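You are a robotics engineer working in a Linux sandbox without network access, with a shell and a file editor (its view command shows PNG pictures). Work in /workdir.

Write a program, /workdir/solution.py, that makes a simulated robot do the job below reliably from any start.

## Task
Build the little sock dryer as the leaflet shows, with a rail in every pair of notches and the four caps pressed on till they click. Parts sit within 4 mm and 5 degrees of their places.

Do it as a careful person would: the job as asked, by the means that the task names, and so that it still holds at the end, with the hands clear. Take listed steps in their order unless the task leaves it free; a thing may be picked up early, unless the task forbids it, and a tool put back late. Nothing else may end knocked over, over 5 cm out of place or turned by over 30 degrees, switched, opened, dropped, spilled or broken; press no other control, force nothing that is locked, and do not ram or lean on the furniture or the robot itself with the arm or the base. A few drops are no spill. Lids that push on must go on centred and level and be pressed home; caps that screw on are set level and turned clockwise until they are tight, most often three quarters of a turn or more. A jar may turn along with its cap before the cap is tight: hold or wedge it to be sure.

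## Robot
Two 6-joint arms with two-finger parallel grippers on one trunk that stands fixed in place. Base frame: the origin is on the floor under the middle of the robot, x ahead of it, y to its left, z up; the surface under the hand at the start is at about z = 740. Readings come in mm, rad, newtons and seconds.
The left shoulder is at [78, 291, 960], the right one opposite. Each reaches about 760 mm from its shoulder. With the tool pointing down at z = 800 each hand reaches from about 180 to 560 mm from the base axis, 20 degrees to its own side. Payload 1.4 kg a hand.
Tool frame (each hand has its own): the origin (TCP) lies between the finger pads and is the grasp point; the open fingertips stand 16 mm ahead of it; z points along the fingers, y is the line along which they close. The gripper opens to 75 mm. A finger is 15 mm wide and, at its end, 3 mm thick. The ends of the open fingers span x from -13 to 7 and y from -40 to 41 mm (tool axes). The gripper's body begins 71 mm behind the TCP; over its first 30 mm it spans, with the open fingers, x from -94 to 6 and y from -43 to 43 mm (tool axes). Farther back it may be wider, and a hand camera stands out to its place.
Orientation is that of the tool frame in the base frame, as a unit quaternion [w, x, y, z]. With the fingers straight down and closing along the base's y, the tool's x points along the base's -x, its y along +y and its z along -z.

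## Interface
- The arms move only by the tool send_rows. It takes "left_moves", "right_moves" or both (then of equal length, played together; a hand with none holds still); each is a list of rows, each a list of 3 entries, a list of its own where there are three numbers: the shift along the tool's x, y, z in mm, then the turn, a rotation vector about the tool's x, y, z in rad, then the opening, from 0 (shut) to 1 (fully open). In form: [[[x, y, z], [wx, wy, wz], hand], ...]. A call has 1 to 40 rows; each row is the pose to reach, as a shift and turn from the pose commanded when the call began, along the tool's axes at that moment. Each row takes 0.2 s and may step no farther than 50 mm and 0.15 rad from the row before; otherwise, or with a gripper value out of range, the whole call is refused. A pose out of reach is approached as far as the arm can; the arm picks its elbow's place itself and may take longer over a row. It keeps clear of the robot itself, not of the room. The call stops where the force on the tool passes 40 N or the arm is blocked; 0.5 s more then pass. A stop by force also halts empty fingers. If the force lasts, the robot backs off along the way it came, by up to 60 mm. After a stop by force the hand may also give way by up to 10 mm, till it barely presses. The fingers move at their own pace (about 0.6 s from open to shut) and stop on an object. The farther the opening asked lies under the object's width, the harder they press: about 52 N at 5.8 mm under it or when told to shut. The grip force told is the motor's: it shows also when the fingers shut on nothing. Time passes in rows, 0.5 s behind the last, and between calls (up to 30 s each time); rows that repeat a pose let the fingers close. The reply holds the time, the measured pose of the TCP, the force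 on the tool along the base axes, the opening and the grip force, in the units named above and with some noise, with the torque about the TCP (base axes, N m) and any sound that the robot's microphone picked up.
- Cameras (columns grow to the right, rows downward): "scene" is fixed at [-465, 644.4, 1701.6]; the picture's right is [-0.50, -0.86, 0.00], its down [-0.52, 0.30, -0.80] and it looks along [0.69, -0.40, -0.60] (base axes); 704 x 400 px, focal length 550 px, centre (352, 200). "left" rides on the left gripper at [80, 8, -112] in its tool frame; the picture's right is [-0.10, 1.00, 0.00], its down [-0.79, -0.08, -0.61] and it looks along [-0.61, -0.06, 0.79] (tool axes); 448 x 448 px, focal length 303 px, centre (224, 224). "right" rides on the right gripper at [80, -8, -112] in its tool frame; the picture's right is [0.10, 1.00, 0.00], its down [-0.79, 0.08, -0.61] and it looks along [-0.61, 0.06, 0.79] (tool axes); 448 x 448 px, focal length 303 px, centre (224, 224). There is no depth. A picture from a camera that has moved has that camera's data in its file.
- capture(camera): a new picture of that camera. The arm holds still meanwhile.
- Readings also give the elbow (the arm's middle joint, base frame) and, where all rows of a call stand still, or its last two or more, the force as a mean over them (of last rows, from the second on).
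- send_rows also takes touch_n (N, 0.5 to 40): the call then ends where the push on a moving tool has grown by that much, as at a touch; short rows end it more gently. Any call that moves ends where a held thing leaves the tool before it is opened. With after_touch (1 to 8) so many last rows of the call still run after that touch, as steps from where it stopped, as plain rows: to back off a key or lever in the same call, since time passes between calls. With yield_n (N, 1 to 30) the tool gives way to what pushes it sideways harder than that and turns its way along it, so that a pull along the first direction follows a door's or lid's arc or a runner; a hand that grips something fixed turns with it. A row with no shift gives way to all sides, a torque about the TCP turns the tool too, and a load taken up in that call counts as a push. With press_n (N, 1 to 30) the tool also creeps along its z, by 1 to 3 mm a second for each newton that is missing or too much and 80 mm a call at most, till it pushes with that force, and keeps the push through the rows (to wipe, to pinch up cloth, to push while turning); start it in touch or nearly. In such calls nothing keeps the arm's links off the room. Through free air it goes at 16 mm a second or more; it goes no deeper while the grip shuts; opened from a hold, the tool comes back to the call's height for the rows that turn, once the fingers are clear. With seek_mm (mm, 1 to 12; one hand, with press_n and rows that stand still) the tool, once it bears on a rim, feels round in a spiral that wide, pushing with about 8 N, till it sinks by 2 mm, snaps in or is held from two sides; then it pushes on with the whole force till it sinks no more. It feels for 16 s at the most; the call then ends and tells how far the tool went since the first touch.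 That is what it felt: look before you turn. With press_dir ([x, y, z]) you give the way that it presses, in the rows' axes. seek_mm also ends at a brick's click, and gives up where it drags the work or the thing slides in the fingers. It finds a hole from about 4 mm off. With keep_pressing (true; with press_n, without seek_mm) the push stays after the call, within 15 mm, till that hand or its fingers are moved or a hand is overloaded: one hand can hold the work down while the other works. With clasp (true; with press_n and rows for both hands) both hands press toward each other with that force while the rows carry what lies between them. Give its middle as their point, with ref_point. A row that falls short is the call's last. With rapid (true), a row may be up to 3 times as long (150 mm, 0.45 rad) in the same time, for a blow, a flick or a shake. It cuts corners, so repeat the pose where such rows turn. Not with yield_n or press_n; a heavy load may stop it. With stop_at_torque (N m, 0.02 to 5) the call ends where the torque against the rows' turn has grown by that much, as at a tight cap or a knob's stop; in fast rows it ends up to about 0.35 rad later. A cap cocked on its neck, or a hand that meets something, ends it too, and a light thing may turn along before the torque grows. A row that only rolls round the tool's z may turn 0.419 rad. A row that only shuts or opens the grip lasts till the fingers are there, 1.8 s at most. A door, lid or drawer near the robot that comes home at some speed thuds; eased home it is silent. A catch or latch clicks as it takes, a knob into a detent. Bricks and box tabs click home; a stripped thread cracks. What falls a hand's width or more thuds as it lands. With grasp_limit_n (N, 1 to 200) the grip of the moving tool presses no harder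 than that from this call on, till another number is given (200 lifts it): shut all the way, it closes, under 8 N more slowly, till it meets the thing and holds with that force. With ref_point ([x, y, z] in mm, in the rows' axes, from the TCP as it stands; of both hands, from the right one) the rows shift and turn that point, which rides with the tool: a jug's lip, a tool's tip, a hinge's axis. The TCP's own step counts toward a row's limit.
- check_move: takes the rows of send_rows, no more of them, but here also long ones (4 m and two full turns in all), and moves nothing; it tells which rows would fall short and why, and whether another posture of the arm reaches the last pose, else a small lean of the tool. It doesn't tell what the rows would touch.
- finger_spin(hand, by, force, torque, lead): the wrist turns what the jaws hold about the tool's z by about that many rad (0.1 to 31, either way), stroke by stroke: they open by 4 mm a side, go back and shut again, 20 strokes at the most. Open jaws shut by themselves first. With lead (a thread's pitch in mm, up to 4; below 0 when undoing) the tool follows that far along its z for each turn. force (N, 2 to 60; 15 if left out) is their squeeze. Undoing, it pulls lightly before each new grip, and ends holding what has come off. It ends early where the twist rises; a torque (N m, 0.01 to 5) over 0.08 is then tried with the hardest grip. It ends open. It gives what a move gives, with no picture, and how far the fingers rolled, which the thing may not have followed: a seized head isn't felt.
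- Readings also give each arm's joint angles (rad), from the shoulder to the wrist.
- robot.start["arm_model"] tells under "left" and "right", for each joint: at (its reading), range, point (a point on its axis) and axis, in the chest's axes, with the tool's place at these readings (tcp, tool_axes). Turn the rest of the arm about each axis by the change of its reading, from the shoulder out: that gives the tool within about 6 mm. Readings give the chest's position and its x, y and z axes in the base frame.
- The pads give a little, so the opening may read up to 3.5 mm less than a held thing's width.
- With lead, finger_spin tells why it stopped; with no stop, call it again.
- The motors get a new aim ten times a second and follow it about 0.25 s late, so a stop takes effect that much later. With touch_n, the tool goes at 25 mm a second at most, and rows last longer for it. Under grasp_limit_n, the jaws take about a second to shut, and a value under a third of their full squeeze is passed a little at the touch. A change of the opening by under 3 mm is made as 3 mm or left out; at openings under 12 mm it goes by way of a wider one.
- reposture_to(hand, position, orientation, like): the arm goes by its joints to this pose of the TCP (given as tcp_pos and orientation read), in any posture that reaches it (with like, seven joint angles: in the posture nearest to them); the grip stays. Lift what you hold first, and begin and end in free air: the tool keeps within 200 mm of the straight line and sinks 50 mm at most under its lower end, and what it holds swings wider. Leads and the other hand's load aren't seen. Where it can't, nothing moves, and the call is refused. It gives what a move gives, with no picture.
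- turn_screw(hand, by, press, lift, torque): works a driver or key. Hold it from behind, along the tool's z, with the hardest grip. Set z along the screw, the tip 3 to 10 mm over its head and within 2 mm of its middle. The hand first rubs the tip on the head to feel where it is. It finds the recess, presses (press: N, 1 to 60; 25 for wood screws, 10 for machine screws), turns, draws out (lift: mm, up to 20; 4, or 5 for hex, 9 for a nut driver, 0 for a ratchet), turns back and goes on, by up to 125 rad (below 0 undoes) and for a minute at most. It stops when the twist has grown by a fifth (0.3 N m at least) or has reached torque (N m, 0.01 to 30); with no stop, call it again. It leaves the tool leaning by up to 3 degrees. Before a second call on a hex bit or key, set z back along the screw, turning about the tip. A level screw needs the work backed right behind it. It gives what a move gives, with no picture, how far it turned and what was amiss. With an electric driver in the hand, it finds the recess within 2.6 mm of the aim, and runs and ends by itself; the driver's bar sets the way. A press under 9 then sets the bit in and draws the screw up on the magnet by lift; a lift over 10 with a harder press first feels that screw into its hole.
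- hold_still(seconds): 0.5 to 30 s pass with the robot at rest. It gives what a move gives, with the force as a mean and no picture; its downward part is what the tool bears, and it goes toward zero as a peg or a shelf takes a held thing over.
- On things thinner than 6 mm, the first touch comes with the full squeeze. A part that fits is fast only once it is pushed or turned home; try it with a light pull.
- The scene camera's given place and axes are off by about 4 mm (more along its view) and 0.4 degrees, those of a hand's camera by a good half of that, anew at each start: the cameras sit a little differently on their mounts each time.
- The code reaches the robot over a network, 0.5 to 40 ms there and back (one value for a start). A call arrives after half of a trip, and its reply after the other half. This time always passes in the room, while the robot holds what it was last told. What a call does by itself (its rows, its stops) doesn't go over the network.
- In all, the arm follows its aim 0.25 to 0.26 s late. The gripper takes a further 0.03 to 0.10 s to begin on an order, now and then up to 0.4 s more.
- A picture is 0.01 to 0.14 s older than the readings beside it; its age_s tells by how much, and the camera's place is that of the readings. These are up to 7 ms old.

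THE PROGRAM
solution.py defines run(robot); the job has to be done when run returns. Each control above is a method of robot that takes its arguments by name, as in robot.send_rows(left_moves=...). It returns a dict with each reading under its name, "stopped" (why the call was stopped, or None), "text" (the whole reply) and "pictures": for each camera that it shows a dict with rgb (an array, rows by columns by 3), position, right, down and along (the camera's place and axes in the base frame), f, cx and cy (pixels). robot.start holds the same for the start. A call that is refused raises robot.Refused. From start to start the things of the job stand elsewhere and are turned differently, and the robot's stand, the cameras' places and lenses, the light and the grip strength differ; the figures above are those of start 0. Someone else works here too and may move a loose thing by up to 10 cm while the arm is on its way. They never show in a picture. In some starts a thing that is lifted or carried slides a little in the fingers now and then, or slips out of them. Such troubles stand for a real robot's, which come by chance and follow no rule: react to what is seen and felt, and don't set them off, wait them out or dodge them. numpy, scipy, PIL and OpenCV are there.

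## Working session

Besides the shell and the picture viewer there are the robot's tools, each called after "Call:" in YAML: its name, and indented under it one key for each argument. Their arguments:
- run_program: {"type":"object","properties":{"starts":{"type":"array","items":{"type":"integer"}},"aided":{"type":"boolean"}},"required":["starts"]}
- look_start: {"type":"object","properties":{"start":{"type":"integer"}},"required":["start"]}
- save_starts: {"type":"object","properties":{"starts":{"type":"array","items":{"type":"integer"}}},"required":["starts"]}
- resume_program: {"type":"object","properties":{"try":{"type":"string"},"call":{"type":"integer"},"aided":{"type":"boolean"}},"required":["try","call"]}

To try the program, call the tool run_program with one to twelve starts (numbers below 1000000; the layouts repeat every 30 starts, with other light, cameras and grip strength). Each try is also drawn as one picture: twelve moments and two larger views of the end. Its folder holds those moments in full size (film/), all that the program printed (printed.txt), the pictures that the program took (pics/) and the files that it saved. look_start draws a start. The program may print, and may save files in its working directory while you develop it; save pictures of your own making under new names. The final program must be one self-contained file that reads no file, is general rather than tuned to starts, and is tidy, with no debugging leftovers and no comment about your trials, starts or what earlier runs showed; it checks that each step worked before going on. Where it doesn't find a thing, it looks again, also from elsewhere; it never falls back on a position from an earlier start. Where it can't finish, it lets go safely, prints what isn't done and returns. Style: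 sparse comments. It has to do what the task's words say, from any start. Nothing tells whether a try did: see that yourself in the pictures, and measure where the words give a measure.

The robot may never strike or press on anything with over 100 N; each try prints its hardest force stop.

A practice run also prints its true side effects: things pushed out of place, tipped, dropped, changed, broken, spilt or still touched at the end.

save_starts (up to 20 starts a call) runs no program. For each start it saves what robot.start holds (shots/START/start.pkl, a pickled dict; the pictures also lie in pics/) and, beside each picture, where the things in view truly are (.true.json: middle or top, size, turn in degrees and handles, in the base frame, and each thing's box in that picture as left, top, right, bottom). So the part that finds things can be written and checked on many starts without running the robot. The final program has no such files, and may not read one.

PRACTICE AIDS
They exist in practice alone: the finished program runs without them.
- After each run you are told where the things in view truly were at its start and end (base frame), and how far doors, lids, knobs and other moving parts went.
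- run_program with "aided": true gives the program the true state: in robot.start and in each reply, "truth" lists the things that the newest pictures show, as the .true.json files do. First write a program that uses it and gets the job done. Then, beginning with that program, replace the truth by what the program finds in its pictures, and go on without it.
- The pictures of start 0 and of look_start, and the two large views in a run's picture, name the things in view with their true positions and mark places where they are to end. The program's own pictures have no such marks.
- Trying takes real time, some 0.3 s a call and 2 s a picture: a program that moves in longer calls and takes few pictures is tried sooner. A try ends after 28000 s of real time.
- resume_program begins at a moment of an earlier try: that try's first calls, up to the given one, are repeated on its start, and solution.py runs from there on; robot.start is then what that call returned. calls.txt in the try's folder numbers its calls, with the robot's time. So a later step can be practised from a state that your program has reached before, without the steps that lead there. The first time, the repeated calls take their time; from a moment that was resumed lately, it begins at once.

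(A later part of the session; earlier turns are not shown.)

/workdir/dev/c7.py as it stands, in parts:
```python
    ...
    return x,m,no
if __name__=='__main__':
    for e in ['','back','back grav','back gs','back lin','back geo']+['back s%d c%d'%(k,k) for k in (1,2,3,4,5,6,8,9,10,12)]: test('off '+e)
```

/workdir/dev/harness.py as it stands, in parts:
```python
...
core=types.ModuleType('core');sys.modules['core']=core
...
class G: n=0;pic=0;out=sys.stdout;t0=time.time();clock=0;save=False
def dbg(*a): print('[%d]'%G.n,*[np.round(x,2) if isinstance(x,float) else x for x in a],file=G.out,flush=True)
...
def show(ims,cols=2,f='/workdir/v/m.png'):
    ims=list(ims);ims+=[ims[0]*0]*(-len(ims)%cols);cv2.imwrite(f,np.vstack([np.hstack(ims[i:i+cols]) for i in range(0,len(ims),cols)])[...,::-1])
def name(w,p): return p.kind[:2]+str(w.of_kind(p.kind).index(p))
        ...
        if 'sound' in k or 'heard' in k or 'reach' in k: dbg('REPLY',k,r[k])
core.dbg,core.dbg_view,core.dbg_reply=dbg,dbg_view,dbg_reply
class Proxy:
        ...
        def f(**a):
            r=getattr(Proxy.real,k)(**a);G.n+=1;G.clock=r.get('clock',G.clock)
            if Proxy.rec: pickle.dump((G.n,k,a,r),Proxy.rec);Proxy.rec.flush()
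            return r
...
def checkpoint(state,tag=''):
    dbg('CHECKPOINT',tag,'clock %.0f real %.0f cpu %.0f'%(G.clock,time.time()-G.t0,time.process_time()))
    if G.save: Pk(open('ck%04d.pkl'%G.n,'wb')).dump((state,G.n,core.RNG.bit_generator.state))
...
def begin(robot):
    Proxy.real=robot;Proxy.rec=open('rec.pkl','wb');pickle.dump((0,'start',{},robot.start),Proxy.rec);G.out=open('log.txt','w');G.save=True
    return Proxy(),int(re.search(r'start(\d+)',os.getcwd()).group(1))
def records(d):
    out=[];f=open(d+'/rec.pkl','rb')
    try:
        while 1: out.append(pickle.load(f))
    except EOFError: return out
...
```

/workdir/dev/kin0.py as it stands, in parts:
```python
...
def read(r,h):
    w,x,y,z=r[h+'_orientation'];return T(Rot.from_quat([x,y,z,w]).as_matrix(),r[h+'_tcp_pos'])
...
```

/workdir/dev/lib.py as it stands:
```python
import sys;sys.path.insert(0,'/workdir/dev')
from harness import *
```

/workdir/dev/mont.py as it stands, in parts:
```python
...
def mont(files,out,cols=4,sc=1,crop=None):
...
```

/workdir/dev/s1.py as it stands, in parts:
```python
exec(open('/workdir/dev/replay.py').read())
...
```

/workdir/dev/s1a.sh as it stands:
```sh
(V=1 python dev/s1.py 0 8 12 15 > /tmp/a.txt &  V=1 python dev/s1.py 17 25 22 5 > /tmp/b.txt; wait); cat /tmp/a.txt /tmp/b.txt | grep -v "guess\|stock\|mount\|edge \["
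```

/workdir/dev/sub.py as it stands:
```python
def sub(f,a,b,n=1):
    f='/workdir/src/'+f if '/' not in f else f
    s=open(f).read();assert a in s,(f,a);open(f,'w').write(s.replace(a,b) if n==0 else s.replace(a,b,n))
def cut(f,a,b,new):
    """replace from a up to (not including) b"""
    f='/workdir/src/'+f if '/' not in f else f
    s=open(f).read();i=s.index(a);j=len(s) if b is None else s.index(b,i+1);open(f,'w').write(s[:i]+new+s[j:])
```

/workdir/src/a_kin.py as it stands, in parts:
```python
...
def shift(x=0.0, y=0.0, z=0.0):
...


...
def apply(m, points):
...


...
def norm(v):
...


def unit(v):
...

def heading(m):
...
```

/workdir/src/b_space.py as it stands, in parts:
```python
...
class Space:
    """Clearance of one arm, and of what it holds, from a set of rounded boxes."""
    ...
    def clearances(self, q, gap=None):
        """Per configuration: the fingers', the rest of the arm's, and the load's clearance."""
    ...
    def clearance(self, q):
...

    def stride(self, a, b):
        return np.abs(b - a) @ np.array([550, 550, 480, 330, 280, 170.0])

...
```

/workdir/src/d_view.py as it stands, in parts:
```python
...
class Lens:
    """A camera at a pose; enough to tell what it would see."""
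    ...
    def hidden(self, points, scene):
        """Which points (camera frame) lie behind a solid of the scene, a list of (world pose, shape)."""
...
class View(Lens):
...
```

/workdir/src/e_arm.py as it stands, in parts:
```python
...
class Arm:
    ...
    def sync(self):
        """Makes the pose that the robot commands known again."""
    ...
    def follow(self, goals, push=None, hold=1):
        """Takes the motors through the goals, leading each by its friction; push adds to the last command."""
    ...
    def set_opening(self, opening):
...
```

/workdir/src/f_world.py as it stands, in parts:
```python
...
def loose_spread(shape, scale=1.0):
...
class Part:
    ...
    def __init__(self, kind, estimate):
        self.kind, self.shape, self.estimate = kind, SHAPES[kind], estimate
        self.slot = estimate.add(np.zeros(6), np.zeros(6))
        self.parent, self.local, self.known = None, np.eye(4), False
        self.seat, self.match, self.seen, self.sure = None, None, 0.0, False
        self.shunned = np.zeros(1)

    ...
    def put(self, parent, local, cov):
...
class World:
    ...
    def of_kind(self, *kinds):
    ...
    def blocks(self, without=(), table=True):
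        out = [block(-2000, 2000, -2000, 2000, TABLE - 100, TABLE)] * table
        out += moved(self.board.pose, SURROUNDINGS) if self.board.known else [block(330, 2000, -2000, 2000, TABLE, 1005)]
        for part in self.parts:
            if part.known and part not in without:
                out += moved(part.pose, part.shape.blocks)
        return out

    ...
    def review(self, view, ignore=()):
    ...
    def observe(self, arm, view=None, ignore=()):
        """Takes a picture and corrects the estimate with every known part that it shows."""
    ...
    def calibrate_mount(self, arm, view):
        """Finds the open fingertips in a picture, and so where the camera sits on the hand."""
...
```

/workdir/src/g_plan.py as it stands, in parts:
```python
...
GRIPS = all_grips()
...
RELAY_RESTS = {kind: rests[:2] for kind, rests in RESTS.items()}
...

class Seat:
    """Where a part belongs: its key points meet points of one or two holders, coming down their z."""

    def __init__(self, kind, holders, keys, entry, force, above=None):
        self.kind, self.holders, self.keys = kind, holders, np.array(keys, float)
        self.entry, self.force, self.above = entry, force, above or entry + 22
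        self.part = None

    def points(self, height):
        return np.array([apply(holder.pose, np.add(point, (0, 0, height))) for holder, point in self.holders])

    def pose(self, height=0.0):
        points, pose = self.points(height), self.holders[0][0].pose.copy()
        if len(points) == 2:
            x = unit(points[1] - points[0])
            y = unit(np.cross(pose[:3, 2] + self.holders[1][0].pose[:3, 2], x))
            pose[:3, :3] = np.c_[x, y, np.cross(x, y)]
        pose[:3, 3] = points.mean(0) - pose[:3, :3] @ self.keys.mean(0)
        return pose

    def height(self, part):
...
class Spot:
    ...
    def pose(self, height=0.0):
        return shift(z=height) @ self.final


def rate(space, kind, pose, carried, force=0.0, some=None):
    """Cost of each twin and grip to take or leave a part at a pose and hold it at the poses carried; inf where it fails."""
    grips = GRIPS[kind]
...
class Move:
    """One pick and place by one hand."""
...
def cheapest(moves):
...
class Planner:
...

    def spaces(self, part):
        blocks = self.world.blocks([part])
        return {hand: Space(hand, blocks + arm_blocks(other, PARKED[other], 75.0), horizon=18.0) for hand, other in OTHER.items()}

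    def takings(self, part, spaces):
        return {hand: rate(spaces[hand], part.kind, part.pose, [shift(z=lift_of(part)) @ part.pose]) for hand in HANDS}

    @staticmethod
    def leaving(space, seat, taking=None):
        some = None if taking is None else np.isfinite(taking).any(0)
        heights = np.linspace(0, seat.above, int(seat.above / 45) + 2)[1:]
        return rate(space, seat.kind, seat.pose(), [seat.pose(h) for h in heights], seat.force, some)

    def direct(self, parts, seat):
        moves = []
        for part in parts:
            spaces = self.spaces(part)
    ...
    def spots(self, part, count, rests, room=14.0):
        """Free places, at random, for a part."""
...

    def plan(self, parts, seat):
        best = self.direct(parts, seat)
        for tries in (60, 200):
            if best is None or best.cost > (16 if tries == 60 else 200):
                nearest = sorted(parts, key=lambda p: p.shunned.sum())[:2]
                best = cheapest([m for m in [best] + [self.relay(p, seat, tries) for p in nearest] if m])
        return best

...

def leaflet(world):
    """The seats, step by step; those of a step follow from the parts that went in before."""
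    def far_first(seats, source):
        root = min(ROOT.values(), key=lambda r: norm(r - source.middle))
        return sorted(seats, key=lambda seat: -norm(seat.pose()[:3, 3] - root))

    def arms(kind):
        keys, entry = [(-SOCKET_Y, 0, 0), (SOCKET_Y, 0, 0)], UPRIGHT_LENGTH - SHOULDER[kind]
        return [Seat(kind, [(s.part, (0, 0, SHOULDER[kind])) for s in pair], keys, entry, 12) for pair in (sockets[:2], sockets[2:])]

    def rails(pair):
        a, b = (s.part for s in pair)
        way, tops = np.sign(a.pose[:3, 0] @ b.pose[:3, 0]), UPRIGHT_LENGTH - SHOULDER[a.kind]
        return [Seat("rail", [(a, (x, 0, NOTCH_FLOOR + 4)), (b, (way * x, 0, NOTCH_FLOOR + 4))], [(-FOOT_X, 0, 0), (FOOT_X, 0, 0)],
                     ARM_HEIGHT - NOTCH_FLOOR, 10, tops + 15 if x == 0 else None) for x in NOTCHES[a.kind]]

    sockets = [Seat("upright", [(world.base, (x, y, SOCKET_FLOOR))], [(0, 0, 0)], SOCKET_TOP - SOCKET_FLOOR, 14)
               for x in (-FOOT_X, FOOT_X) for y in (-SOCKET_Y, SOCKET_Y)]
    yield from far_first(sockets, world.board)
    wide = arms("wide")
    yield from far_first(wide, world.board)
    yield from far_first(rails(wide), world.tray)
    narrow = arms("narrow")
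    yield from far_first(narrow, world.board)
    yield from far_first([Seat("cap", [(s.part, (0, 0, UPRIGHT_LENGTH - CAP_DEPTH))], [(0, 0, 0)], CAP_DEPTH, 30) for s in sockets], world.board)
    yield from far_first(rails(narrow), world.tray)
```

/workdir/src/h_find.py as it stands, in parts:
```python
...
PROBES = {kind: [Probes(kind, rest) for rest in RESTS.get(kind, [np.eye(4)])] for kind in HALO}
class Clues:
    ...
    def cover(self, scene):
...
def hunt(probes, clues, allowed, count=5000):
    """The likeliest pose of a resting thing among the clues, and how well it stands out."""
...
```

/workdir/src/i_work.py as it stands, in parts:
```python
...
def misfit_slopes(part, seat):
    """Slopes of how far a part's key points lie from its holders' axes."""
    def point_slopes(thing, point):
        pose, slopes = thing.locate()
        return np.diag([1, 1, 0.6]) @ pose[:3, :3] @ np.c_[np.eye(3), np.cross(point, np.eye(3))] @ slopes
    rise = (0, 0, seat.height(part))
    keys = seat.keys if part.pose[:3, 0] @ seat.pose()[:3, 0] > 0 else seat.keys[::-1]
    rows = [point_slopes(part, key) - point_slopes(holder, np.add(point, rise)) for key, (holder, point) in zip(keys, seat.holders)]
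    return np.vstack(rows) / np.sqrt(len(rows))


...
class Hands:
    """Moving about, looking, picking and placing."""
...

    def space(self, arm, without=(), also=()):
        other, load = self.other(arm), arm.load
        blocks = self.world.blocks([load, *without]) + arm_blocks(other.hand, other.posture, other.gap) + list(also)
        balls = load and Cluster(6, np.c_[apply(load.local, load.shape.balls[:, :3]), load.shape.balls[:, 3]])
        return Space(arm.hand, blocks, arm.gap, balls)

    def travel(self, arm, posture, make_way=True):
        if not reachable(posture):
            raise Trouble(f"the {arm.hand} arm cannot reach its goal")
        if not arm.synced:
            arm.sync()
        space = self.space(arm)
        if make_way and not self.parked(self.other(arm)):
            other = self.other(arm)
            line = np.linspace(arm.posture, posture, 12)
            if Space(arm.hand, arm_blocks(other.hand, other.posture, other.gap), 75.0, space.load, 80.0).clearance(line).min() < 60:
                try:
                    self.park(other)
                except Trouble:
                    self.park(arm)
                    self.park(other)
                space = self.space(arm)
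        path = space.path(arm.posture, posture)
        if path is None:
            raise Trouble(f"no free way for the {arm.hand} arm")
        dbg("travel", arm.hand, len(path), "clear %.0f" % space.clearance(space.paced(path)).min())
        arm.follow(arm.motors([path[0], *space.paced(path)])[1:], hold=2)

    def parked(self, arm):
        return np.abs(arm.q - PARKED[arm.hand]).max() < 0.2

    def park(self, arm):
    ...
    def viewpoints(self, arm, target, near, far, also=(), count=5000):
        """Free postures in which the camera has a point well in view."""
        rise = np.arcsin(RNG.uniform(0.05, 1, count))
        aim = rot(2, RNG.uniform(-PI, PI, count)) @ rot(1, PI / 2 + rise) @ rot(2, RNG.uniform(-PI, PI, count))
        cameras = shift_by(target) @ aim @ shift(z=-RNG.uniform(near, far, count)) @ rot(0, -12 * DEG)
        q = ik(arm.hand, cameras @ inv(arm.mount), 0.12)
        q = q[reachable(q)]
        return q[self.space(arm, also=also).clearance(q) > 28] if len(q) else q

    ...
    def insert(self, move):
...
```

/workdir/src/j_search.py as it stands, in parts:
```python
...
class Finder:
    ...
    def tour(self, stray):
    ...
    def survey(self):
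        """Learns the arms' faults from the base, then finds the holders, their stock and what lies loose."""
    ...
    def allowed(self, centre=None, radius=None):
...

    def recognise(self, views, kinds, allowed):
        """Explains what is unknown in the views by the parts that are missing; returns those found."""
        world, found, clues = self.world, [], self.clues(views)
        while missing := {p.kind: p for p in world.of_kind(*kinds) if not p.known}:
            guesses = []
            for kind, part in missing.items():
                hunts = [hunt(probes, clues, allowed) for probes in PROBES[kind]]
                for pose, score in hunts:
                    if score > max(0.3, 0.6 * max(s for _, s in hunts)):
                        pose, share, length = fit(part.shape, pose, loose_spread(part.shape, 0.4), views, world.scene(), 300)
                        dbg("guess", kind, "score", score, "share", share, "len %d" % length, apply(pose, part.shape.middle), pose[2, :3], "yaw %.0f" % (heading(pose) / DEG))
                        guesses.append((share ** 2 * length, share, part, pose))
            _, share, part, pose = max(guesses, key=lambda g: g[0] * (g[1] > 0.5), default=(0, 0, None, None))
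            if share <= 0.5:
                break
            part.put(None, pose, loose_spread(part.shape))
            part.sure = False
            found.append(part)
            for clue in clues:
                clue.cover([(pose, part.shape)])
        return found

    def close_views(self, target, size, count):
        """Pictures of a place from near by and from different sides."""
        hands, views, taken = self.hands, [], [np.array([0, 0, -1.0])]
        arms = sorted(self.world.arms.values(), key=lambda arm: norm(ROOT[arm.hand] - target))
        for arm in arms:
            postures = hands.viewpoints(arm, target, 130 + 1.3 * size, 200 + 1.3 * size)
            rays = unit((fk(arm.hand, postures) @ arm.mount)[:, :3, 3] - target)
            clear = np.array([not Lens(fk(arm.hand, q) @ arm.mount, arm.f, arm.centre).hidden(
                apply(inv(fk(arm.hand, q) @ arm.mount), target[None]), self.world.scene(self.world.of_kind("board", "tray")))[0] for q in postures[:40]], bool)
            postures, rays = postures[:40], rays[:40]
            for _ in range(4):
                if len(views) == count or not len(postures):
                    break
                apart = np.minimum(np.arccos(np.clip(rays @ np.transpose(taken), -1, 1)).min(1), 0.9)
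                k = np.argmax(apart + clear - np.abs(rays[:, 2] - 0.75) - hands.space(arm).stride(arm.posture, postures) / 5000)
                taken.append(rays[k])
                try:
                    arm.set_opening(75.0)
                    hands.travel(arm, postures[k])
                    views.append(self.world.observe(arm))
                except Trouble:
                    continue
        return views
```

```bash
cd /workdir && python - <<'E'
exec(open('/workdir/dev/sub.py').read())
# ---- seats
cut('g_plan.py','class Seat:','    def points','''class Seat:
    """Where a part belongs: its key points meet points of the parts in one or two other seats, coming down their z."""

    def __init__(self, kind, supports, keys, entry, force, above=None):
        self.kind, self.supports, self.keys = kind, supports, np.array(keys, float)
        self.entry, self.force, self.above = entry, force, above or entry + 26
        self.part = None

    @property
    def holders(self):
        return [(seat.part, point) for seat, point in self.supports]

''')
sub('g_plan.py','''        return shift(z=height) @ self.final
''','''        return shift(z=height) @ self.final

    def height(self, part):
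        return part.middle[2] - apply(self.final, part.shape.middle)[2]
''')
cut('g_plan.py','def leaflet(world):',None,'''def leaflet(base):
    """The seats, step by step."""
    def arms(kind):
        keys, entry = [(-SOCKET_Y, 0, 0), (SOCKET_Y, 0, 0)], UPRIGHT_LENGTH - SHOULDER[kind]
        return [Seat(kind, [(s, (0, 0, SHOULDER[kind])) for s in pair], keys, entry, 10) for pair in (sockets[:2], sockets[2:])]

    def rails(pair):
        tops = UPRIGHT_LENGTH - SHOULDER[pair[0].kind]
        return [Seat("rail", [(s, (x, 0, NOTCH_FLOOR + 4)) for s in pair], [(-FOOT_X, 0, 0), (FOOT_X, 0, 0)],
                     ARM_HEIGHT - NOTCH_FLOOR, 5, tops + 20 if x == 0 else None) for x in NOTCHES[pair[0].kind]]

    footing = Seat("base", [], [(0, 0, 0)], 0, 0)
    footing.part = base
    sockets = [Seat("upright", [(footing, (x, y, SOCKET_FLOOR))], [(0, 0, 0)], SOCKET_TOP - SOCKET_FLOOR, 8)
               for x in (-FOOT_X, FOOT_X) for y in (-SOCKET_Y, SOCKET_Y)]
    wide, narrow = arms("wide"), arms("narrow")
    caps = [Seat("cap", [(s, (0, 0, UPRIGHT_LENGTH - CAP_DEPTH))], [(0, 0, 0)], CAP_DEPTH, 30) for s in sockets]
    return [sockets, wide, rails(wide), narrow, caps, rails(narrow)]
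''')
sub('g_plan.py','''    def plan(self, parts, seat):''','''    def way_out(self, move):
        """A move that puts down the part of a move that failed, with the grip as it is."""
        part, grips = move.part, GRIPS[move.part.kind]
        space, only = self.spaces(part)[move.hand], np.arange(len(grips.tools)) == move.index
        held = np.where(only, 0, np.inf)[None]
        return cheapest(Move(move.hand, part, spot, held, self.leaving(space, spot, held))
                        for spot in self.spots(part, 6000, RELAY_RESTS[part.kind])[:200])

    def plan(self, parts, seat):''')
sub('i_work.py','''    keys = seat.keys if part.pose[:3, 0] @ seat.pose()[:3, 0] > 0 else seat.keys[::-1]
''','')
sub('i_work.py','in zip(keys, seat.holders)]','in zip(seat.keys, seat.holders)]')
# ---- search
cut('j_search.py','    def recognise(self',None,'''    def recognise(self, views, kinds, allowed, former=()):
        """Explains what is unknown in the views by the parts that are missing, some of which have a former pose."""
        world, clues = self.world, self.clues(views)
        while missing := {p.kind: p for p in world.of_kind(*kinds) + list(former) if not p.known}:
            guesses = [(p, p.pose, scale) for p in former if not p.known for scale in (0.5, 2)]
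            for kind, part in missing.items():
                hunts = [hunt(probes, clues, allowed) for probes in PROBES[kind]]
                guesses += [(part, pose, 0.4) for pose, score in hunts if score > max(0.3, 0.6 * max(s for _, s in hunts))]
            fits = [(*fit(p.shape, pose, loose_spread(p.shape, scale), views, world.scene()), p) for p, pose, scale in guesses]
            dbg_fits(fits)
            pose, share, _, part = max(fits, key=lambda f: f[1] ** 2 * f[2] * (f[1] > 0.5), default=(None, 0, 0, None))
            if share <= 0.5:
                break
            part.put(None, pose, loose_spread(part.shape))
            part.sure = False
            for clue in clues:
                clue.cover([(pose, part.shape)])

    def close_views(self, target, size, count):
        """Pictures of a place from near by and from different sides."""
        hands, views, taken = self.hands, [], [np.array([0, 0, -1.0])]
        scene = self.world.scene(self.world.of_kind("board", "tray"))
        for arm in sorted(self.world.arms.values(), key=lambda arm: norm(ROOT[arm.hand] - target)):
            postures = hands.viewpoints(arm, target, 130 + size, 220 + 1.3 * size, count=12000)[:40]
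            cameras = fk(arm.hand, postures) @ arm.mount
            rays = unit(cameras[:, :3, 3] - target)
            merit = -np.abs(rays[:, 2] - 0.75) - [Lens(c, arm.f, arm.centre).hidden(apply(inv(c), target[None]), scene)[0] for c in cameras]
            for _ in range(min(4, len(postures))):
                if len(views) == count:
                    return views
                apart = np.minimum(np.arccos(np.clip(rays @ np.transpose(taken), -1, 1)).min(1), 0.9)
                k = np.argmax(merit + apart - Space.stride(arm.posture, postures) / 5000)
                taken.append(rays[k])
                try:
                    hands.travel(arm, postures[k], opening=75.0)
                    views.append(self.world.observe(arm))
                except Trouble:
                    continue
        return views

    def inspect(self, part):
        """Looks closely at how a loose part lies; it is unknown afterwards if it is not there."""
        world, middle = self.world, part.middle
        part.known, part.blocking = False, True
        views = self.close_views(middle, part.shape.size, 3)
        part.blocking = False
        for radius in (25 + 0.3 * part.shape.size, 150):
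            if views and not part.known:
                self.recognise(views, [], self.allowed(middle, radius), [part])
        if part.known:
            for view in views:
                world.review(view)
            part.sure = True

    def search(self, kind):
        """Looks over the whole table for the missing parts of a kind."""
        for arm in self.world.arms.values():
            self.hands.travel(arm, PARKED[arm.hand], opening=75.0)
        views = [self.world.review(view) for view in self.tour(True)]
        self.recognise(views, [kind], self.allowed())
''')
sub('b_space.py','''    def stride(self, a, b):''','''    @staticmethod
    def stride(a, b):''')
sub('f_world.py','''self.seat, self.match, self.seen, self.sure = None, None, 0.0, False''','''self.seat, self.match, self.seen = None, None, 0.0
        self.sure, self.blocking = False, False''')
sub('f_world.py','''            if part.known and part not in without:
                out +=''','''            if (part.known or part.blocking) and part not in without:
                out +=''')
sub('i_work.py','''    def travel(self, arm, posture, make_way=True):
''','''    def travel(self, arm, posture, make_way=True, opening=None):
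''')
sub('i_work.py','''        space = self.space(arm)
        if make_way''','''        space = self.space(arm)
        if opening is not None and space.clearances(arm.posture, opening)[0, 0] > 12:
            arm.set_opening(opening)
        space.gap = max(arm.gap, opening or 0)
        if make_way''')
sub('i_work.py','''                space = self.space(arm)
        path = space.path(arm.posture, posture)
''','''                space = self.space(arm)
        path = space.path(arm.posture, posture)
''')
sub('i_work.py','''[1:], hold=2)
''','''[1:], hold=2)
        if opening is not None:
            arm.set_opening(opening)
''')
sub('i_work.py','''        space.gap = max(arm.gap, opening or 0)
''','')
sub('i_work.py','''        space = self.space(arm)
        if opening is not None and space.clearances(arm.posture, opening)[0, 0] > 12:
            arm.set_opening(opening)
''','''        if opening is not None and self.space(arm).clearances(arm.posture, opening)[0, 0] > 12:
            arm.set_opening(opening)
        space = self.space(arm)
''')
sub('i_work.py','''                    arm.set_opening(75.0)
                    self.travel(arm, postures[k], False)''','''                    self.travel(arm, postures[k], False, 75.0)''')
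sub('i_work.py','return Space(arm.hand, blocks, arm.gap, balls)','return Space(arm.hand, blocks, arm.gap if gap is None else gap, balls)')
sub('i_work.py','def space(self, arm, without=(), also=()):','def space(self, arm, without=(), also=(), gap=None):')
sub('i_work.py','return q[self.space(arm, also=also).clearance(q) > 28]','return q[self.space(arm, also=also, gap=75.0).clearance(q) > 28]')
sub('/workdir/dev/harness.py','core.dbg,core.dbg_view,core.dbg_reply=','''def dbg_fits(fits):
    for pose,share,length,p in fits: core.dbg('guess',p.kind,'%.2f/%d'%(share,length),apply(pose,p.shape.middle),pose[2,:3],'yaw %.0f'%(heading(pose)/DEG))
core.dbg_fits=dbg_fits
core.dbg,core.dbg_view,core.dbg_reply=''')
E
cat > solution.py <<'E'
exec(open('/workdir/dev/lib.py').read())
def run(robot):
    robot,n=begin(robot)
    try:
        W=World(robot);H=Hands(W);P=Planner(W);F=Finder(H)
        for a in W.arms.values():
            v=View(robot.start['pictures'][a.hand]);W.calibrate_mount(a,v);a.sync();a.follow(np.linspace(a.q,a.q-[0,.25,0,0,0,0],5)[1:]);H.park(a)
        F.survey();checkpoint(W,'surveyed')
        for p in W.parts:
            if p.known and not p.sure and p.kind in('cap','wide','narrow'):
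                F.inspect(p);dbg('INSPECTED',name(W,p),p.known,p.middle,p.pose[2,:3],heading(p.pose)/DEG);checkpoint(W,'insp')
    except Exception: traceback.print_exc(file=G.out);traceback.print_exc()
E
```

```text
(no output)
```

Call:
run_program:
  starts: [0,8,17]

```text
start 0: the program ran to its end; ended at 165 s after 49 calls; force stops 0; side effects: none; picture: runs/013_start0/film.png
truly, at the start (base frame, mm): dryer base middle [541.0, 163.0, 760.0], turned 9.0 degrees; drying rail middle [494.0, 565.0, 771.0], turned 16.0 degrees; drying rail middle [502.0, 536.0, 771.0], turned 16.0 degrees; drying rail middle [510.0, 508.0, 771.0], turned 16.0 degrees; drying rail middle [518.0, 479.0, 771.0], turned 16.0 degrees; drying rail middle [526.0, 450.0, 771.0], turned 16.0 degrees; drying rail middle [534.0, 421.0, 771.0], turned 16.0 degrees; drying rail middle [542.0, 392.0, 771.0], turned 16.0 degrees; drying rail middle [550.0, 363.0, 771.0], turned 16.0 degrees; dryer upright middle [390.0, -220.0, 876.0], turned -90.0 degrees; dryer upright middle [460.0, -220.0, 876.0], turned -90.0 degrees; dryer upright middle [530.0, -220.0, 876.0], turned -90.0 degrees; dryer upright middle [600.0, -220.0, 876.0], turned -90.0 degrees; wide dryer arm middle [495.0, -25.0, 764.0], turned 0.0 degrees; wide dryer arm middle [495.0, -68.0, 764.0], turned 0.0 degrees; narrow dryer arm middle [495.0, -111.0, 764.0], turned 0.0 degrees
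truly, at the end (base frame, mm): dryer base middle [541.0, 163.0, 760.0], turned 9.0 degrees; drying rail middle [494.0, 565.0, 771.0], turned 16.0 degrees; drying rail middle [502.0, 536.0, 771.0], turned 16.0 degrees; drying rail middle [510.0, 508.0, 771.0], turned 16.0 degrees; drying rail middle [518.0, 479.0, 771.0], turned 16.0 degrees; drying rail middle [526.0, 450.0, 771.0], turned 16.0 degrees; drying rail middle [534.0, 421.0, 771.0], turned 16.0 degrees; drying rail middle [542.0, 392.0, 771.0], turned 16.0 degrees; drying rail middle [550.0, 363.0, 771.0], turned 16.0 degrees; dryer upright middle [390.0, -220.0, 876.0], turned -90.0 degrees; dryer upright middle [460.0, -220.0, 876.0], turned -90.0 degrees; dryer upright middle [530.0, -220.0, 876.0], turned -90.0 degrees; dryer upright middle [600.0, -220.0, 876.0], turned -90.0 degrees; wide dryer arm middle [495.0, -25.0, 764.0], turned 0.0 degrees; wide dryer arm middle [495.0, -68.0, 764.0], turned 0.0 degrees; narrow dryer arm middle [495.0, -111.0, 764.0], turned 0.0 degrees

start 8: the program ran to its end; ended at 189 s after 55 calls; force stops 0; side effects: none; picture: runs/013_start8/film.png
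truly, at the start (base frame, mm): dryer base middle [486.0, 63.0, 760.0], turned -78.0 degrees; drying rail middle [431.0, 546.0, 771.0], turned 3.0 degrees; drying rail middle [432.0, 517.0, 771.0], turned 3.0 degrees; drying rail middle [434.0, 487.0, 771.0], turned 3.0 degrees; drying rail middle [435.0, 457.0, 771.0], turned 3.0 degrees; drying rail middle [437.0, 427.0, 771.0], turned 3.0 degrees; drying rail middle [438.0, 397.0, 771.0], turned 3.0 degrees; drying rail middle [440.0, 367.0, 771.0], turned 3.0 degrees; drying rail middle [442.0, 337.0, 771.0], turned 3.0 degrees; dryer upright middle [342.0, -365.0, 876.0], turned -91.0 degrees; dryer upright middle [412.0, -367.0, 876.0], turned -91.0 degrees; dryer upright middle [482.0, -368.0, 876.0], turned -91.0 degrees; dryer upright middle [552.0, -370.0, 876.0], turned -91.0 degrees; wide dryer arm middle [451.0, -172.0, 764.0], turned -1.0 degrees; wide dryer arm middle [632.0, -341.0, 752.0], turned -92.0 degrees; narrow dryer arm middle [450.0, -258.0, 764.0], turned -1.0 degrees
truly, at the end (base frame, mm): dryer base middle [486.0, 63.0, 760.0], turned -78.0 degrees; drying rail middle [431.0, 546.0, 771.0], turned 3.0 degrees; drying rail middle [432.0, 517.0, 771.0], turned 3.0 degrees; drying rail middle [434.0, 487.0, 771.0], turned 3.0 degrees; drying rail middle [435.0, 457.0, 771.0], turned 3.0 degrees; drying rail middle [437.0, 427.0, 771.0], turned 3.0 degrees; drying rail middle [438.0, 397.0, 771.0], turned 3.0 degrees; drying rail middle [440.0, 367.0, 771.0], turned 3.0 degrees; drying rail middle [442.0, 337.0, 771.0], turned 3.0 degrees; dryer upright middle [342.0, -365.0, 876.0], turned -91.0 degrees; dryer upright middle [412.0, -367.0, 876.0], turned -91.0 degrees; dryer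 upright middle [482.0, -368.0, 876.0], turned -91.0 degrees; dryer upright middle [552.0, -370.0, 876.0], turned -91.0 degrees; wide dryer arm middle [451.0, -172.0, 764.0], turned -1.0 degrees; wide dryer arm middle [632.0, -341.0, 752.0], turned -92.0 degrees; narrow dryer arm middle [450.0, -258.0, 764.0], turned -1.0 degrees

start 17: the program ran to its end; ended at 86 s after 30 calls; force stops 0; side effects: none; picture: runs/013_start17/film.png
truly, at the start (base frame, mm): dryer base middle [478.0, 196.0, 760.0], turned -88.0 degrees; drying rail middle [447.0, 655.0, 771.0], turned -9.0 degrees; drying rail middle [442.0, 625.0, 771.0], turned -9.0 degrees; drying rail middle [437.0, 596.0, 771.0], turned -9.0 degrees; drying rail middle [433.0, 566.0, 771.0], turned -9.0 degrees; drying rail middle [428.0, 537.0, 771.0], turned -9.0 degrees; drying rail middle [423.0, 507.0, 771.0], turned -9.0 degrees; drying rail middle [418.0, 477.0, 771.0], turned -9.0 degrees; drying rail middle [414.0, 448.0, 771.0], turned -9.0 degrees; dryer upright middle [340.0, -220.0, 876.0], turned -90.0 degrees; dryer upright middle [410.0, -220.0, 876.0], turned -90.0 degrees; dryer upright middle [480.0, -220.0, 876.0], turned -90.0 degrees; dryer upright middle [550.0, -220.0, 876.0], turned -90.0 degrees; wide dryer arm middle [445.0, -25.0, 764.0], turned 0.0 degrees; wide dryer arm middle [445.0, -68.0, 764.0], turned 0.0 degrees; narrow dryer arm middle [629.0, -55.0, 752.0], turned 88.0 degrees
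truly, at the end (base frame, mm): dryer base middle [478.0, 196.0, 760.0], turned -88.0 degrees; drying rail middle [447.0, 655.0, 771.0], turned -9.0 degrees; drying rail middle [442.0, 625.0, 771.0], turned -9.0 degrees; drying rail middle [437.0, 596.0, 771.0], turned -9.0 degrees; drying rail middle [433.0, 566.0, 771.0], turned -9.0 degrees; drying rail middle [428.0, 537.0, 771.0], turned -9.0 degrees; drying rail middle [423.0, 507.0, 771.0], turned -9.0 degrees; drying rail middle [418.0, 477.0, 771.0], turned -9.0 degrees; drying rail middle [414.0, 448.0, 771.0], turned -9.0 degrees; dryer upright middle [340.0, -220.0, 876.0], turned -90.0 degrees; dryer upright middle [410.0, -220.0, 876.0], turned -90.0 degrees; dryer upright middle [480.0, -220.0, 876.0], turned -90.0 degrees; dryer upright middle [550.0, -220.0, 876.0], turned -90.0 degrees; wide dryer arm middle [445.0, -25.0, 764.0], turned 0.0 degrees; wide dryer arm middle [445.0, -68.0, 764.0], turned 0.0 degrees; narrow dryer arm middle [629.0, -55.0, 752.0], turned 88.0 degrees
```

```bash
cd /workdir; for s in 0 8 17; do echo == $s; grep -A60 surveyed runs/013_start$s/log.txt | grep -v "see \|CHECKP" | cut -c1-150; done
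```

```text
== 0
[24] travel right 4 clear 36
[26] travel right 2 clear 39
[28] travel right 3 clear 25
[30] guess narrow 0.83/1355 [638.2 -84.9 763.9] [0. 0. 1.] yaw -86
[30] guess narrow 0.83/1356 [638.2 -84.9 763.9] [0. 0. 1.] yaw -86
[30] guess narrow 0.83/1356 [638.2 -84.9 763.9] [0. 0. 1.] yaw -86
[30] guess narrow 0.41/639 [642.6 -85.  760.1] [-0.  1. -0.] yaw -84
[30] guess narrow 0.69/1063 [638.3 -85.  763.7] [ 0. -0. -1.] yaw -86
[30] INSPECTED na0 True [638.2 -84.9 764. ] [0. 0. 1.] -85.68
[30] INSPECTED ca0 False [ 489.7 -303.9  752.6] [-0.9  0.  -0.4] -62.52
[30] travel right 3 clear 21
[32] travel right 4 clear 23
[34] travel right 2 clear 27
[36] guess cap 0.56/171 [ 311.7 -232.   747.9] [-0.1  0.   1. ] yaw 163
[36] guess cap 0.57/175 [ 311.6 -231.8  748.1] [-0.1 -0.   1. ] yaw 154
[36] guess cap 0.55/169 [ 311.7 -231.9  748. ] [0.1 0.  1. ] yaw -37
[36] guess cap 0.31/99 [ 312.2 -232.6  748.6] [-1.  -0.  -0.1] yaw -109
[36] guess cap 0.51/157 [ 311.5 -231.9  747.7] [ 0.  0. -1.] yaw 113
[36] INSPECTED ca1 True [ 309.1 -233.   745.1] [0.1 0.1 1. ] 153.18
[36] travel right 7 clear 21
[38] travel right 6 clear 21
[40] travel right 4 clear 21
[43] guess cap 0.00/0 [ 373.1 -179.7  758.9] [ 0. -0.  1.] yaw 85
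[43] guess cap 0.00/0 [ 373.1 -179.7  758.9] [ 0. -0.  1.] yaw 85
[43] guess cap 0.00/0 [ 373.1 -179.7  758.9] [ 0. -0.  1.] yaw 85
[43] guess cap 0.00/0 [ 373.1 -179.7  758.9] [ 0. -0.  1.] yaw 85
[43] guess cap 0.48/111 [ 440.6 -183.8  759.5] [-0.2  0.   1. ] yaw 15
[43] guess cap 0.27/74 [ 438.5 -185.8  758.4] [-1.   0.  -0.2] yaw -167
[43] guess cap 0.62/112 [ 441.4 -184.5  756.5] [-0.1  0.  -1. ] yaw 60
[43] INSPECTED ca2 True [ 441.4 -184.6  756.6] [ 0.   0.1 -1. ] 59.96
[43] travel right 2 clear 24
[45] travel right 3 clear 24
[47] travel right 2 clear 34
[49] guess cap 0.50/176 [302.4 -92.2 748.1] [-0.   0.1  1. ] yaw -30
[49] guess cap 0.49/172 [302.4 -92.6 748.2] [-0.1  0.   1. ] yaw -38
== 8
[24] travel right 3 clear 28
[26] travel right 2 clear 31
[28] travel right 2 clear 36
[30] guess wide 0.31/478 [ 622.7 -343.6  761. ] [ 0.1 -0.3  1. ] yaw -96
[30] guess wide 0.77/1109 [ 631.3 -344.3  750.7] [-0.  -0.6  0.8] yaw -92
[30] guess wide 0.55/820 [ 624.1 -342.8  756.9] [ 0.  -0.1  1. ] yaw 88
[30] guess wide 0.70/1040 [ 630.7 -345.   751.8] [ 0.  1. -0.] yaw -92
[30] guess wide 0.51/713 [ 624.2 -344.8  757.2] [ 0.   0.1 -1. ] yaw 89
[30] INSPECTED wi0 True [ 632.8 -344.3  749.8] [-0.  -0.6  0.8] -91.83
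[30] travel right 2 clear 26
[32] travel right 2 clear 32
[34] travel right 4 clear 21
[36] guess cap 0.68/141 [ 337.7 -332.8  755.6] [ 0.2 -0.1 -1. ] yaw 12
[36] guess cap 0.82/144 [ 337.8 -333.4  755.2] [ 0.1  0.  -1. ] yaw 10
[36] guess cap 0.86/152 [ 337.5 -334.1  757.4] [-0.2 -0.   1. ] yaw 114
[36] guess cap 0.34/79 [ 341.  -333.3  752.7] [-1.  0. -0.] yaw -100
[36] guess cap 0.84/147 [ 337.9 -334.   754.8] [ 0.1 -0.1 -1. ] yaw -62
[36] INSPECTED ca0 True [ 337.5 -333.8  758.1] [-0.1 -0.1  1. ] 114.79
[36] travel right 4 clear 24
[39] travel right 2 clear 31
[41] travel right 4 clear 25
[43] guess cap 0.57/133 [ 332.9 -256.3  756.3] [ 0.1 -0.  -1. ] yaw 161
[43] guess cap 0.68/140 [ 332.9 -256.6  756. ] [ 0.  -0.1 -1. ] yaw 159
[43] guess cap 0.73/145 [ 333.  -256.5  758.9] [0.1 0.  1. ] yaw -1
[43] guess cap 0.14/32 [ 335.4 -262.8  753. ] [-1.  0.  0.] yaw -146
[43] guess cap 0.40/98 [ 332.3 -256.5  756.8] [-0.1 -0.  -1. ] yaw 136
[43] INSPECTED ca1 True [ 332.8 -256.5  758.8] [0.1 0.  1. ] -0.74
[43] travel right 2 clear 22
[45] travel right 2 clear 33
[47] travel right 2 clear 31
[49] guess cap 0.59/186 [ 255.1 -218.4  747.6] [0.1 0.1 1. ] yaw -55
[49] guess cap 0.64/199 [ 255.1 -218.4  747.6] [0.1 0.1 1. ] yaw -57
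[49] guess cap 0.58/184 [ 255.1 -218.4  747.7] [ 0.1 -0.   1. ] yaw 11
[49] guess cap 0.38/130 [ 252.9 -219.1  750.5] [-1.   0.  -0.1] yaw -154
[49] guess cap 0.38/122 [ 255.1 -218.1  746.7] [ 0.1  0.  -1. ] yaw -34
== 17
[24] travel right 5 clear 21
[26] travel right 2 clear 40
[28] travel right 2 clear 40
[30] guess narrow 0.95/1120 [636.9 -51.2 751.4] [0. 1. 0.] yaw 89
[30] guess narrow 0.95/1123 [636.9 -51.2 751.3] [0. 1. 0.] yaw 89
[30] guess narrow 0.66/777 [635.3 -51.3 752.9] [-0.  -0.2  1. ] yaw -91
[30] guess narrow 0.95/1125 [636.8 -51.1 751.4] [0. 1. 0.] yaw 89
[30] guess narrow 0.50/602 [633.4 -51.4 755.1] [-0.   0.1 -1. ] yaw -89
[30] INSPECTED na1 True [636.9 -51.1 751.5] [0. 1. 0.] 89.04
```

```bash
cd /workdir && grep -v "see \|travel\|stock" runs/013_start17/log.txt | head -20 | cut -c1-150; cat > dev/crops.py <<'E'
# crops.py RUN START x,y,z half ids.. : crops around a world point from captures (uses raw camera pose + blue blob recentring)
exec(open('/workdir/dev/lib.py').read())
def crops(d,ids,half=28,sc=5):
    out=[]
    for k,c,a,r in records(d):
        if c=='capture' and k in ids:
            v=View(list(r['pictures'].values())[0]);m=(v.layers[...,0]>.5).astype(np.uint8);n,lab,st,ce=cv2.connectedComponentsWithStats(m)
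            ok=[i for i in range(1,n) if 150<st[i,4]<2500]
            if not ok: continue
            i=min(ok,key=lambda i:norm(ce[i]-(224,160)));x,y=np.clip(ce[i].round().astype(int),half,448-half)
            im=cv2.resize(v.rgb[y-half:y+half,x-half:x+half],None,fx=sc,fy=sc,interpolation=cv2.INTER_CUBIC);cv2.putText(im,str(k),(3,14),0,.5,(255,0,0));out.append(im)
    return out
if __name__=='__main__':
    show(crops('runs/013_start0',range(31,60))+crops('runs/013_start8',range(31,60)),6)
E
python dev/crops.py
```

```text
[0] mount left 0.73 [ 1.2 -0.1 -3.6]
[3] mount right 0.74 [-0.9  0.5 -0.4]
[24] anchor [93.2 88.  91.7 93.3 32.7 29.3 47.2 66.4]
[24] anchor matches [87.2 89.3 86.3 87.2 92.4 93.2]
[24] holder tray 1.3962995 [433.6 550.2 740. ] -8.79
[24] holder board 3.2380066 [ 448.9 -219.1  740. ] 1.08
[24] edge [0.  0.  0.  0.  0.  0.  0.  1.  1.  1.  1.  0.9 0.9 1.  1.  1.  1.  1.  1.  1.  1.  1.  1.  1.  1.  1.  1.  1.  1.  1.  1.  1.  1.  0.9 0.9
[24] guess narrow 0.69/683 [633.6 -53.5 751.2] [-0.  -0.3  1. ] yaw -91
[24] guess narrow 0.83/915 [631.9 -54.4 752.6] [-0.  1. -0.] yaw 88
[24] guess narrow 0.63/608 [632.8 -53.5 750.9] [-0. -0. -1.] yaw 88
[24] guess cap 0.48/99 [264.1 -37.6 752.9] [-0.3  0.1  0.9] yaw -170
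[24] guess cap 0.47/116 [263.1 -76.5 750.2] [-1.   0.  -0.2] yaw -16
[24] guess cap 0.41/88 [263.9 -39.3 751. ] [ 0.  -0.1 -1. ] yaw 146
[24] CHECKPOINT surveyed clock 39 real 75 cpu 33
[30] guess narrow 0.95/1120 [636.9 -51.2 751.4] [0. 1. 0.] yaw 89
[30] guess narrow 0.95/1123 [636.9 -51.2 751.3] [0. 1. 0.] yaw 89
[30] guess narrow 0.66/777 [635.3 -51.3 752.9] [-0.  -0.2  1. ] yaw -91
[30] guess narrow 0.95/1125 [636.8 -51.1 751.4] [0. 1. 0.] yaw 89
[30] guess narrow 0.50/602 [633.4 -51.4 755.1] [-0.   0.1 -1. ] yaw -89
[30] INSPECTED na1 True [636.9 -51.1 751.5] [0. 1. 0.] 89.04
```

View /workdir/v/m.png

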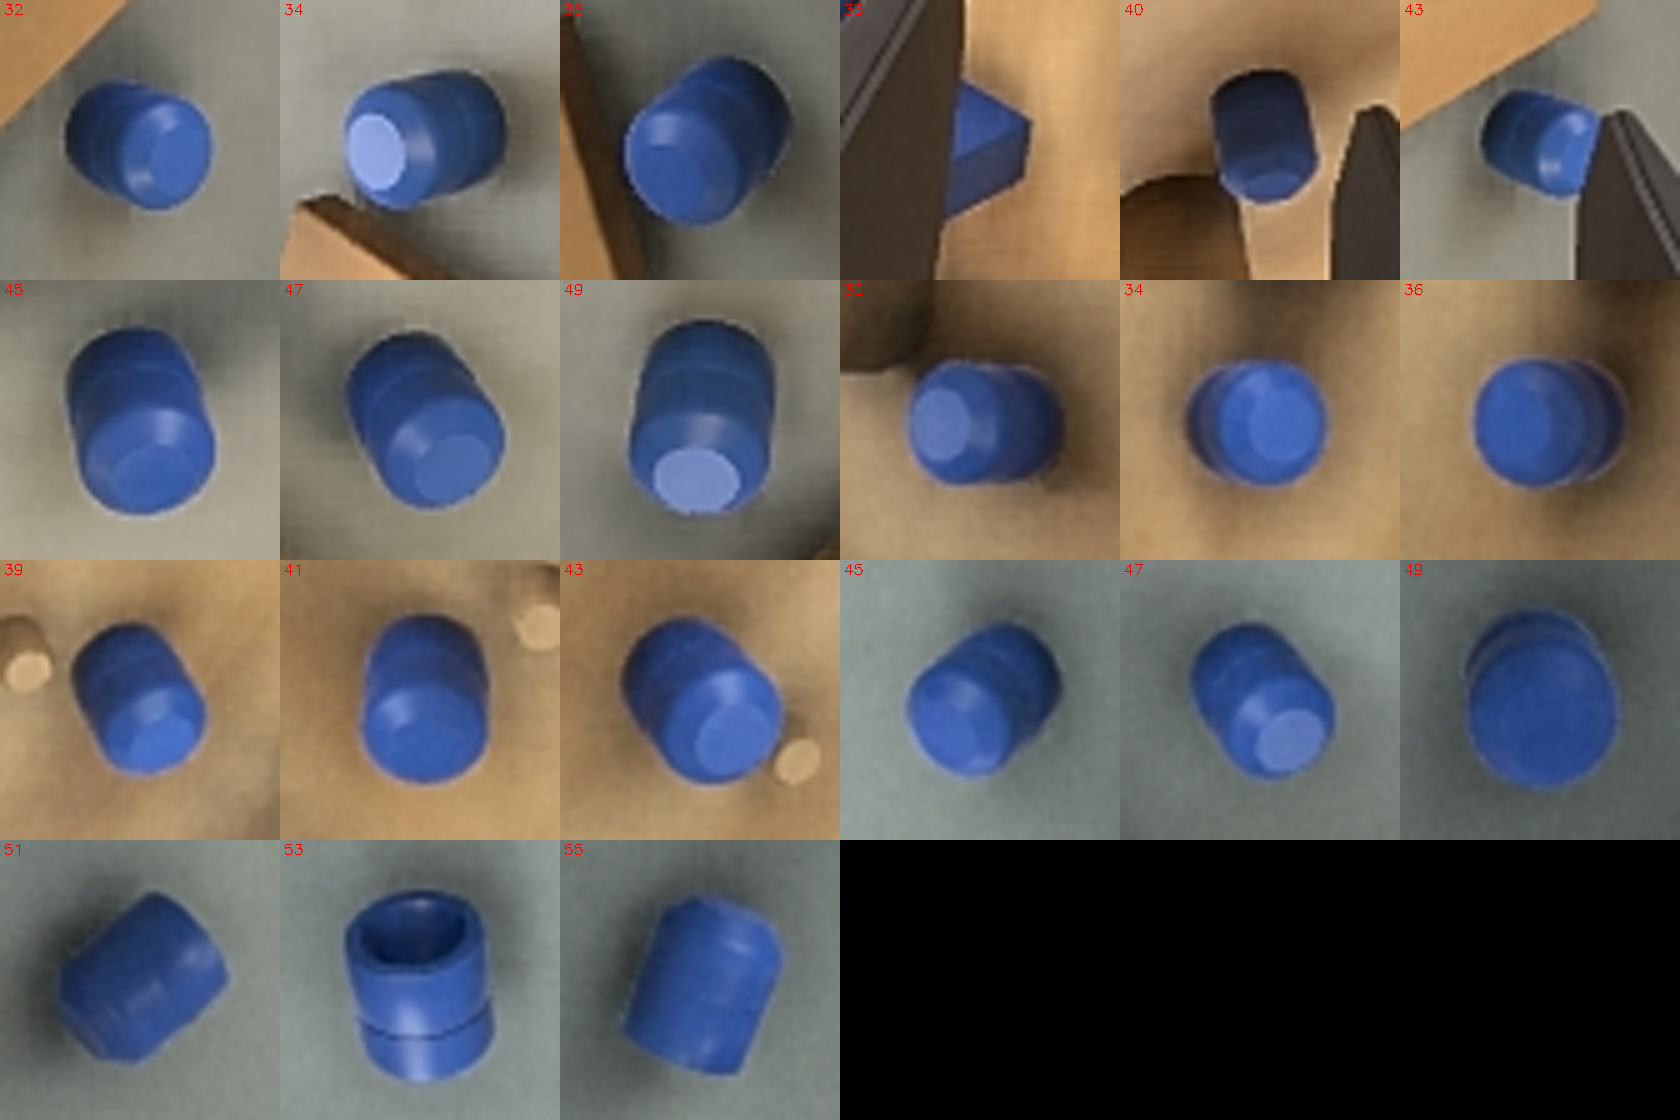

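```bash
cd /workdir && python - <<'E'
import sys;sys.path.insert(0,'dev')
from mont import mont
import glob
fs=[f'runs/013_start0/o{n:04d}.jpg' for n in (38,40,43)]+[f'runs/013_start8/o{n:04d}.jpg' for n in (26,28,30)]
mont(fs,'v/m.png',3,.62)
E
grep "^\[\(38\|40\|43\)\] see" runs/013_start0/log.txt | cut -c1-160
```

```text
[38] see r ba0:0.96/33 bo0:0.77/569 up0:0.76/249 up1:0.98/116 wi0:0.90/390 wi1:0.92/188 na1:0.97/390 ca1:0.44/132 ca3:0.48/86
[40] see r bo0:0.66/575 up0:0.98/195 up1:0.91/165 wi0:0.76/352 na0:0.96/112 na1:0.90/474 ca1:0.43/101
[43] see r bo0:0.96/430 up0:0.75/270 up1:0.53/37 wi0:0.85/266 wi1:0.86/40 na1:0.96/363 ca1:0.72/54 ca3:0.44/91
[43] see r ba0:0.96/33 bo0:0.79/569 up0:0.75/249 up1:1.00/116 wi0:0.90/390 wi1:0.90/190 na1:0.97/390 ca1:0.42/141 ca2:1.00/40 ca3:0.50/86
[43] see r bo0:0.66/579 up0:0.96/195 up1:0.91/165 wi0:0.75/352 na0:0.96/112 na1:0.90/472 ca1:0.46/101 ca2:0.79/58
[43] see r bo0:0.96/430 up0:0.78/270 up1:0.43/37 wi0:0.86/266 wi1:0.91/40 na1:0.97/363 ca1:0.88/54 ca2:0.12/79 ca3:0.45/91
```

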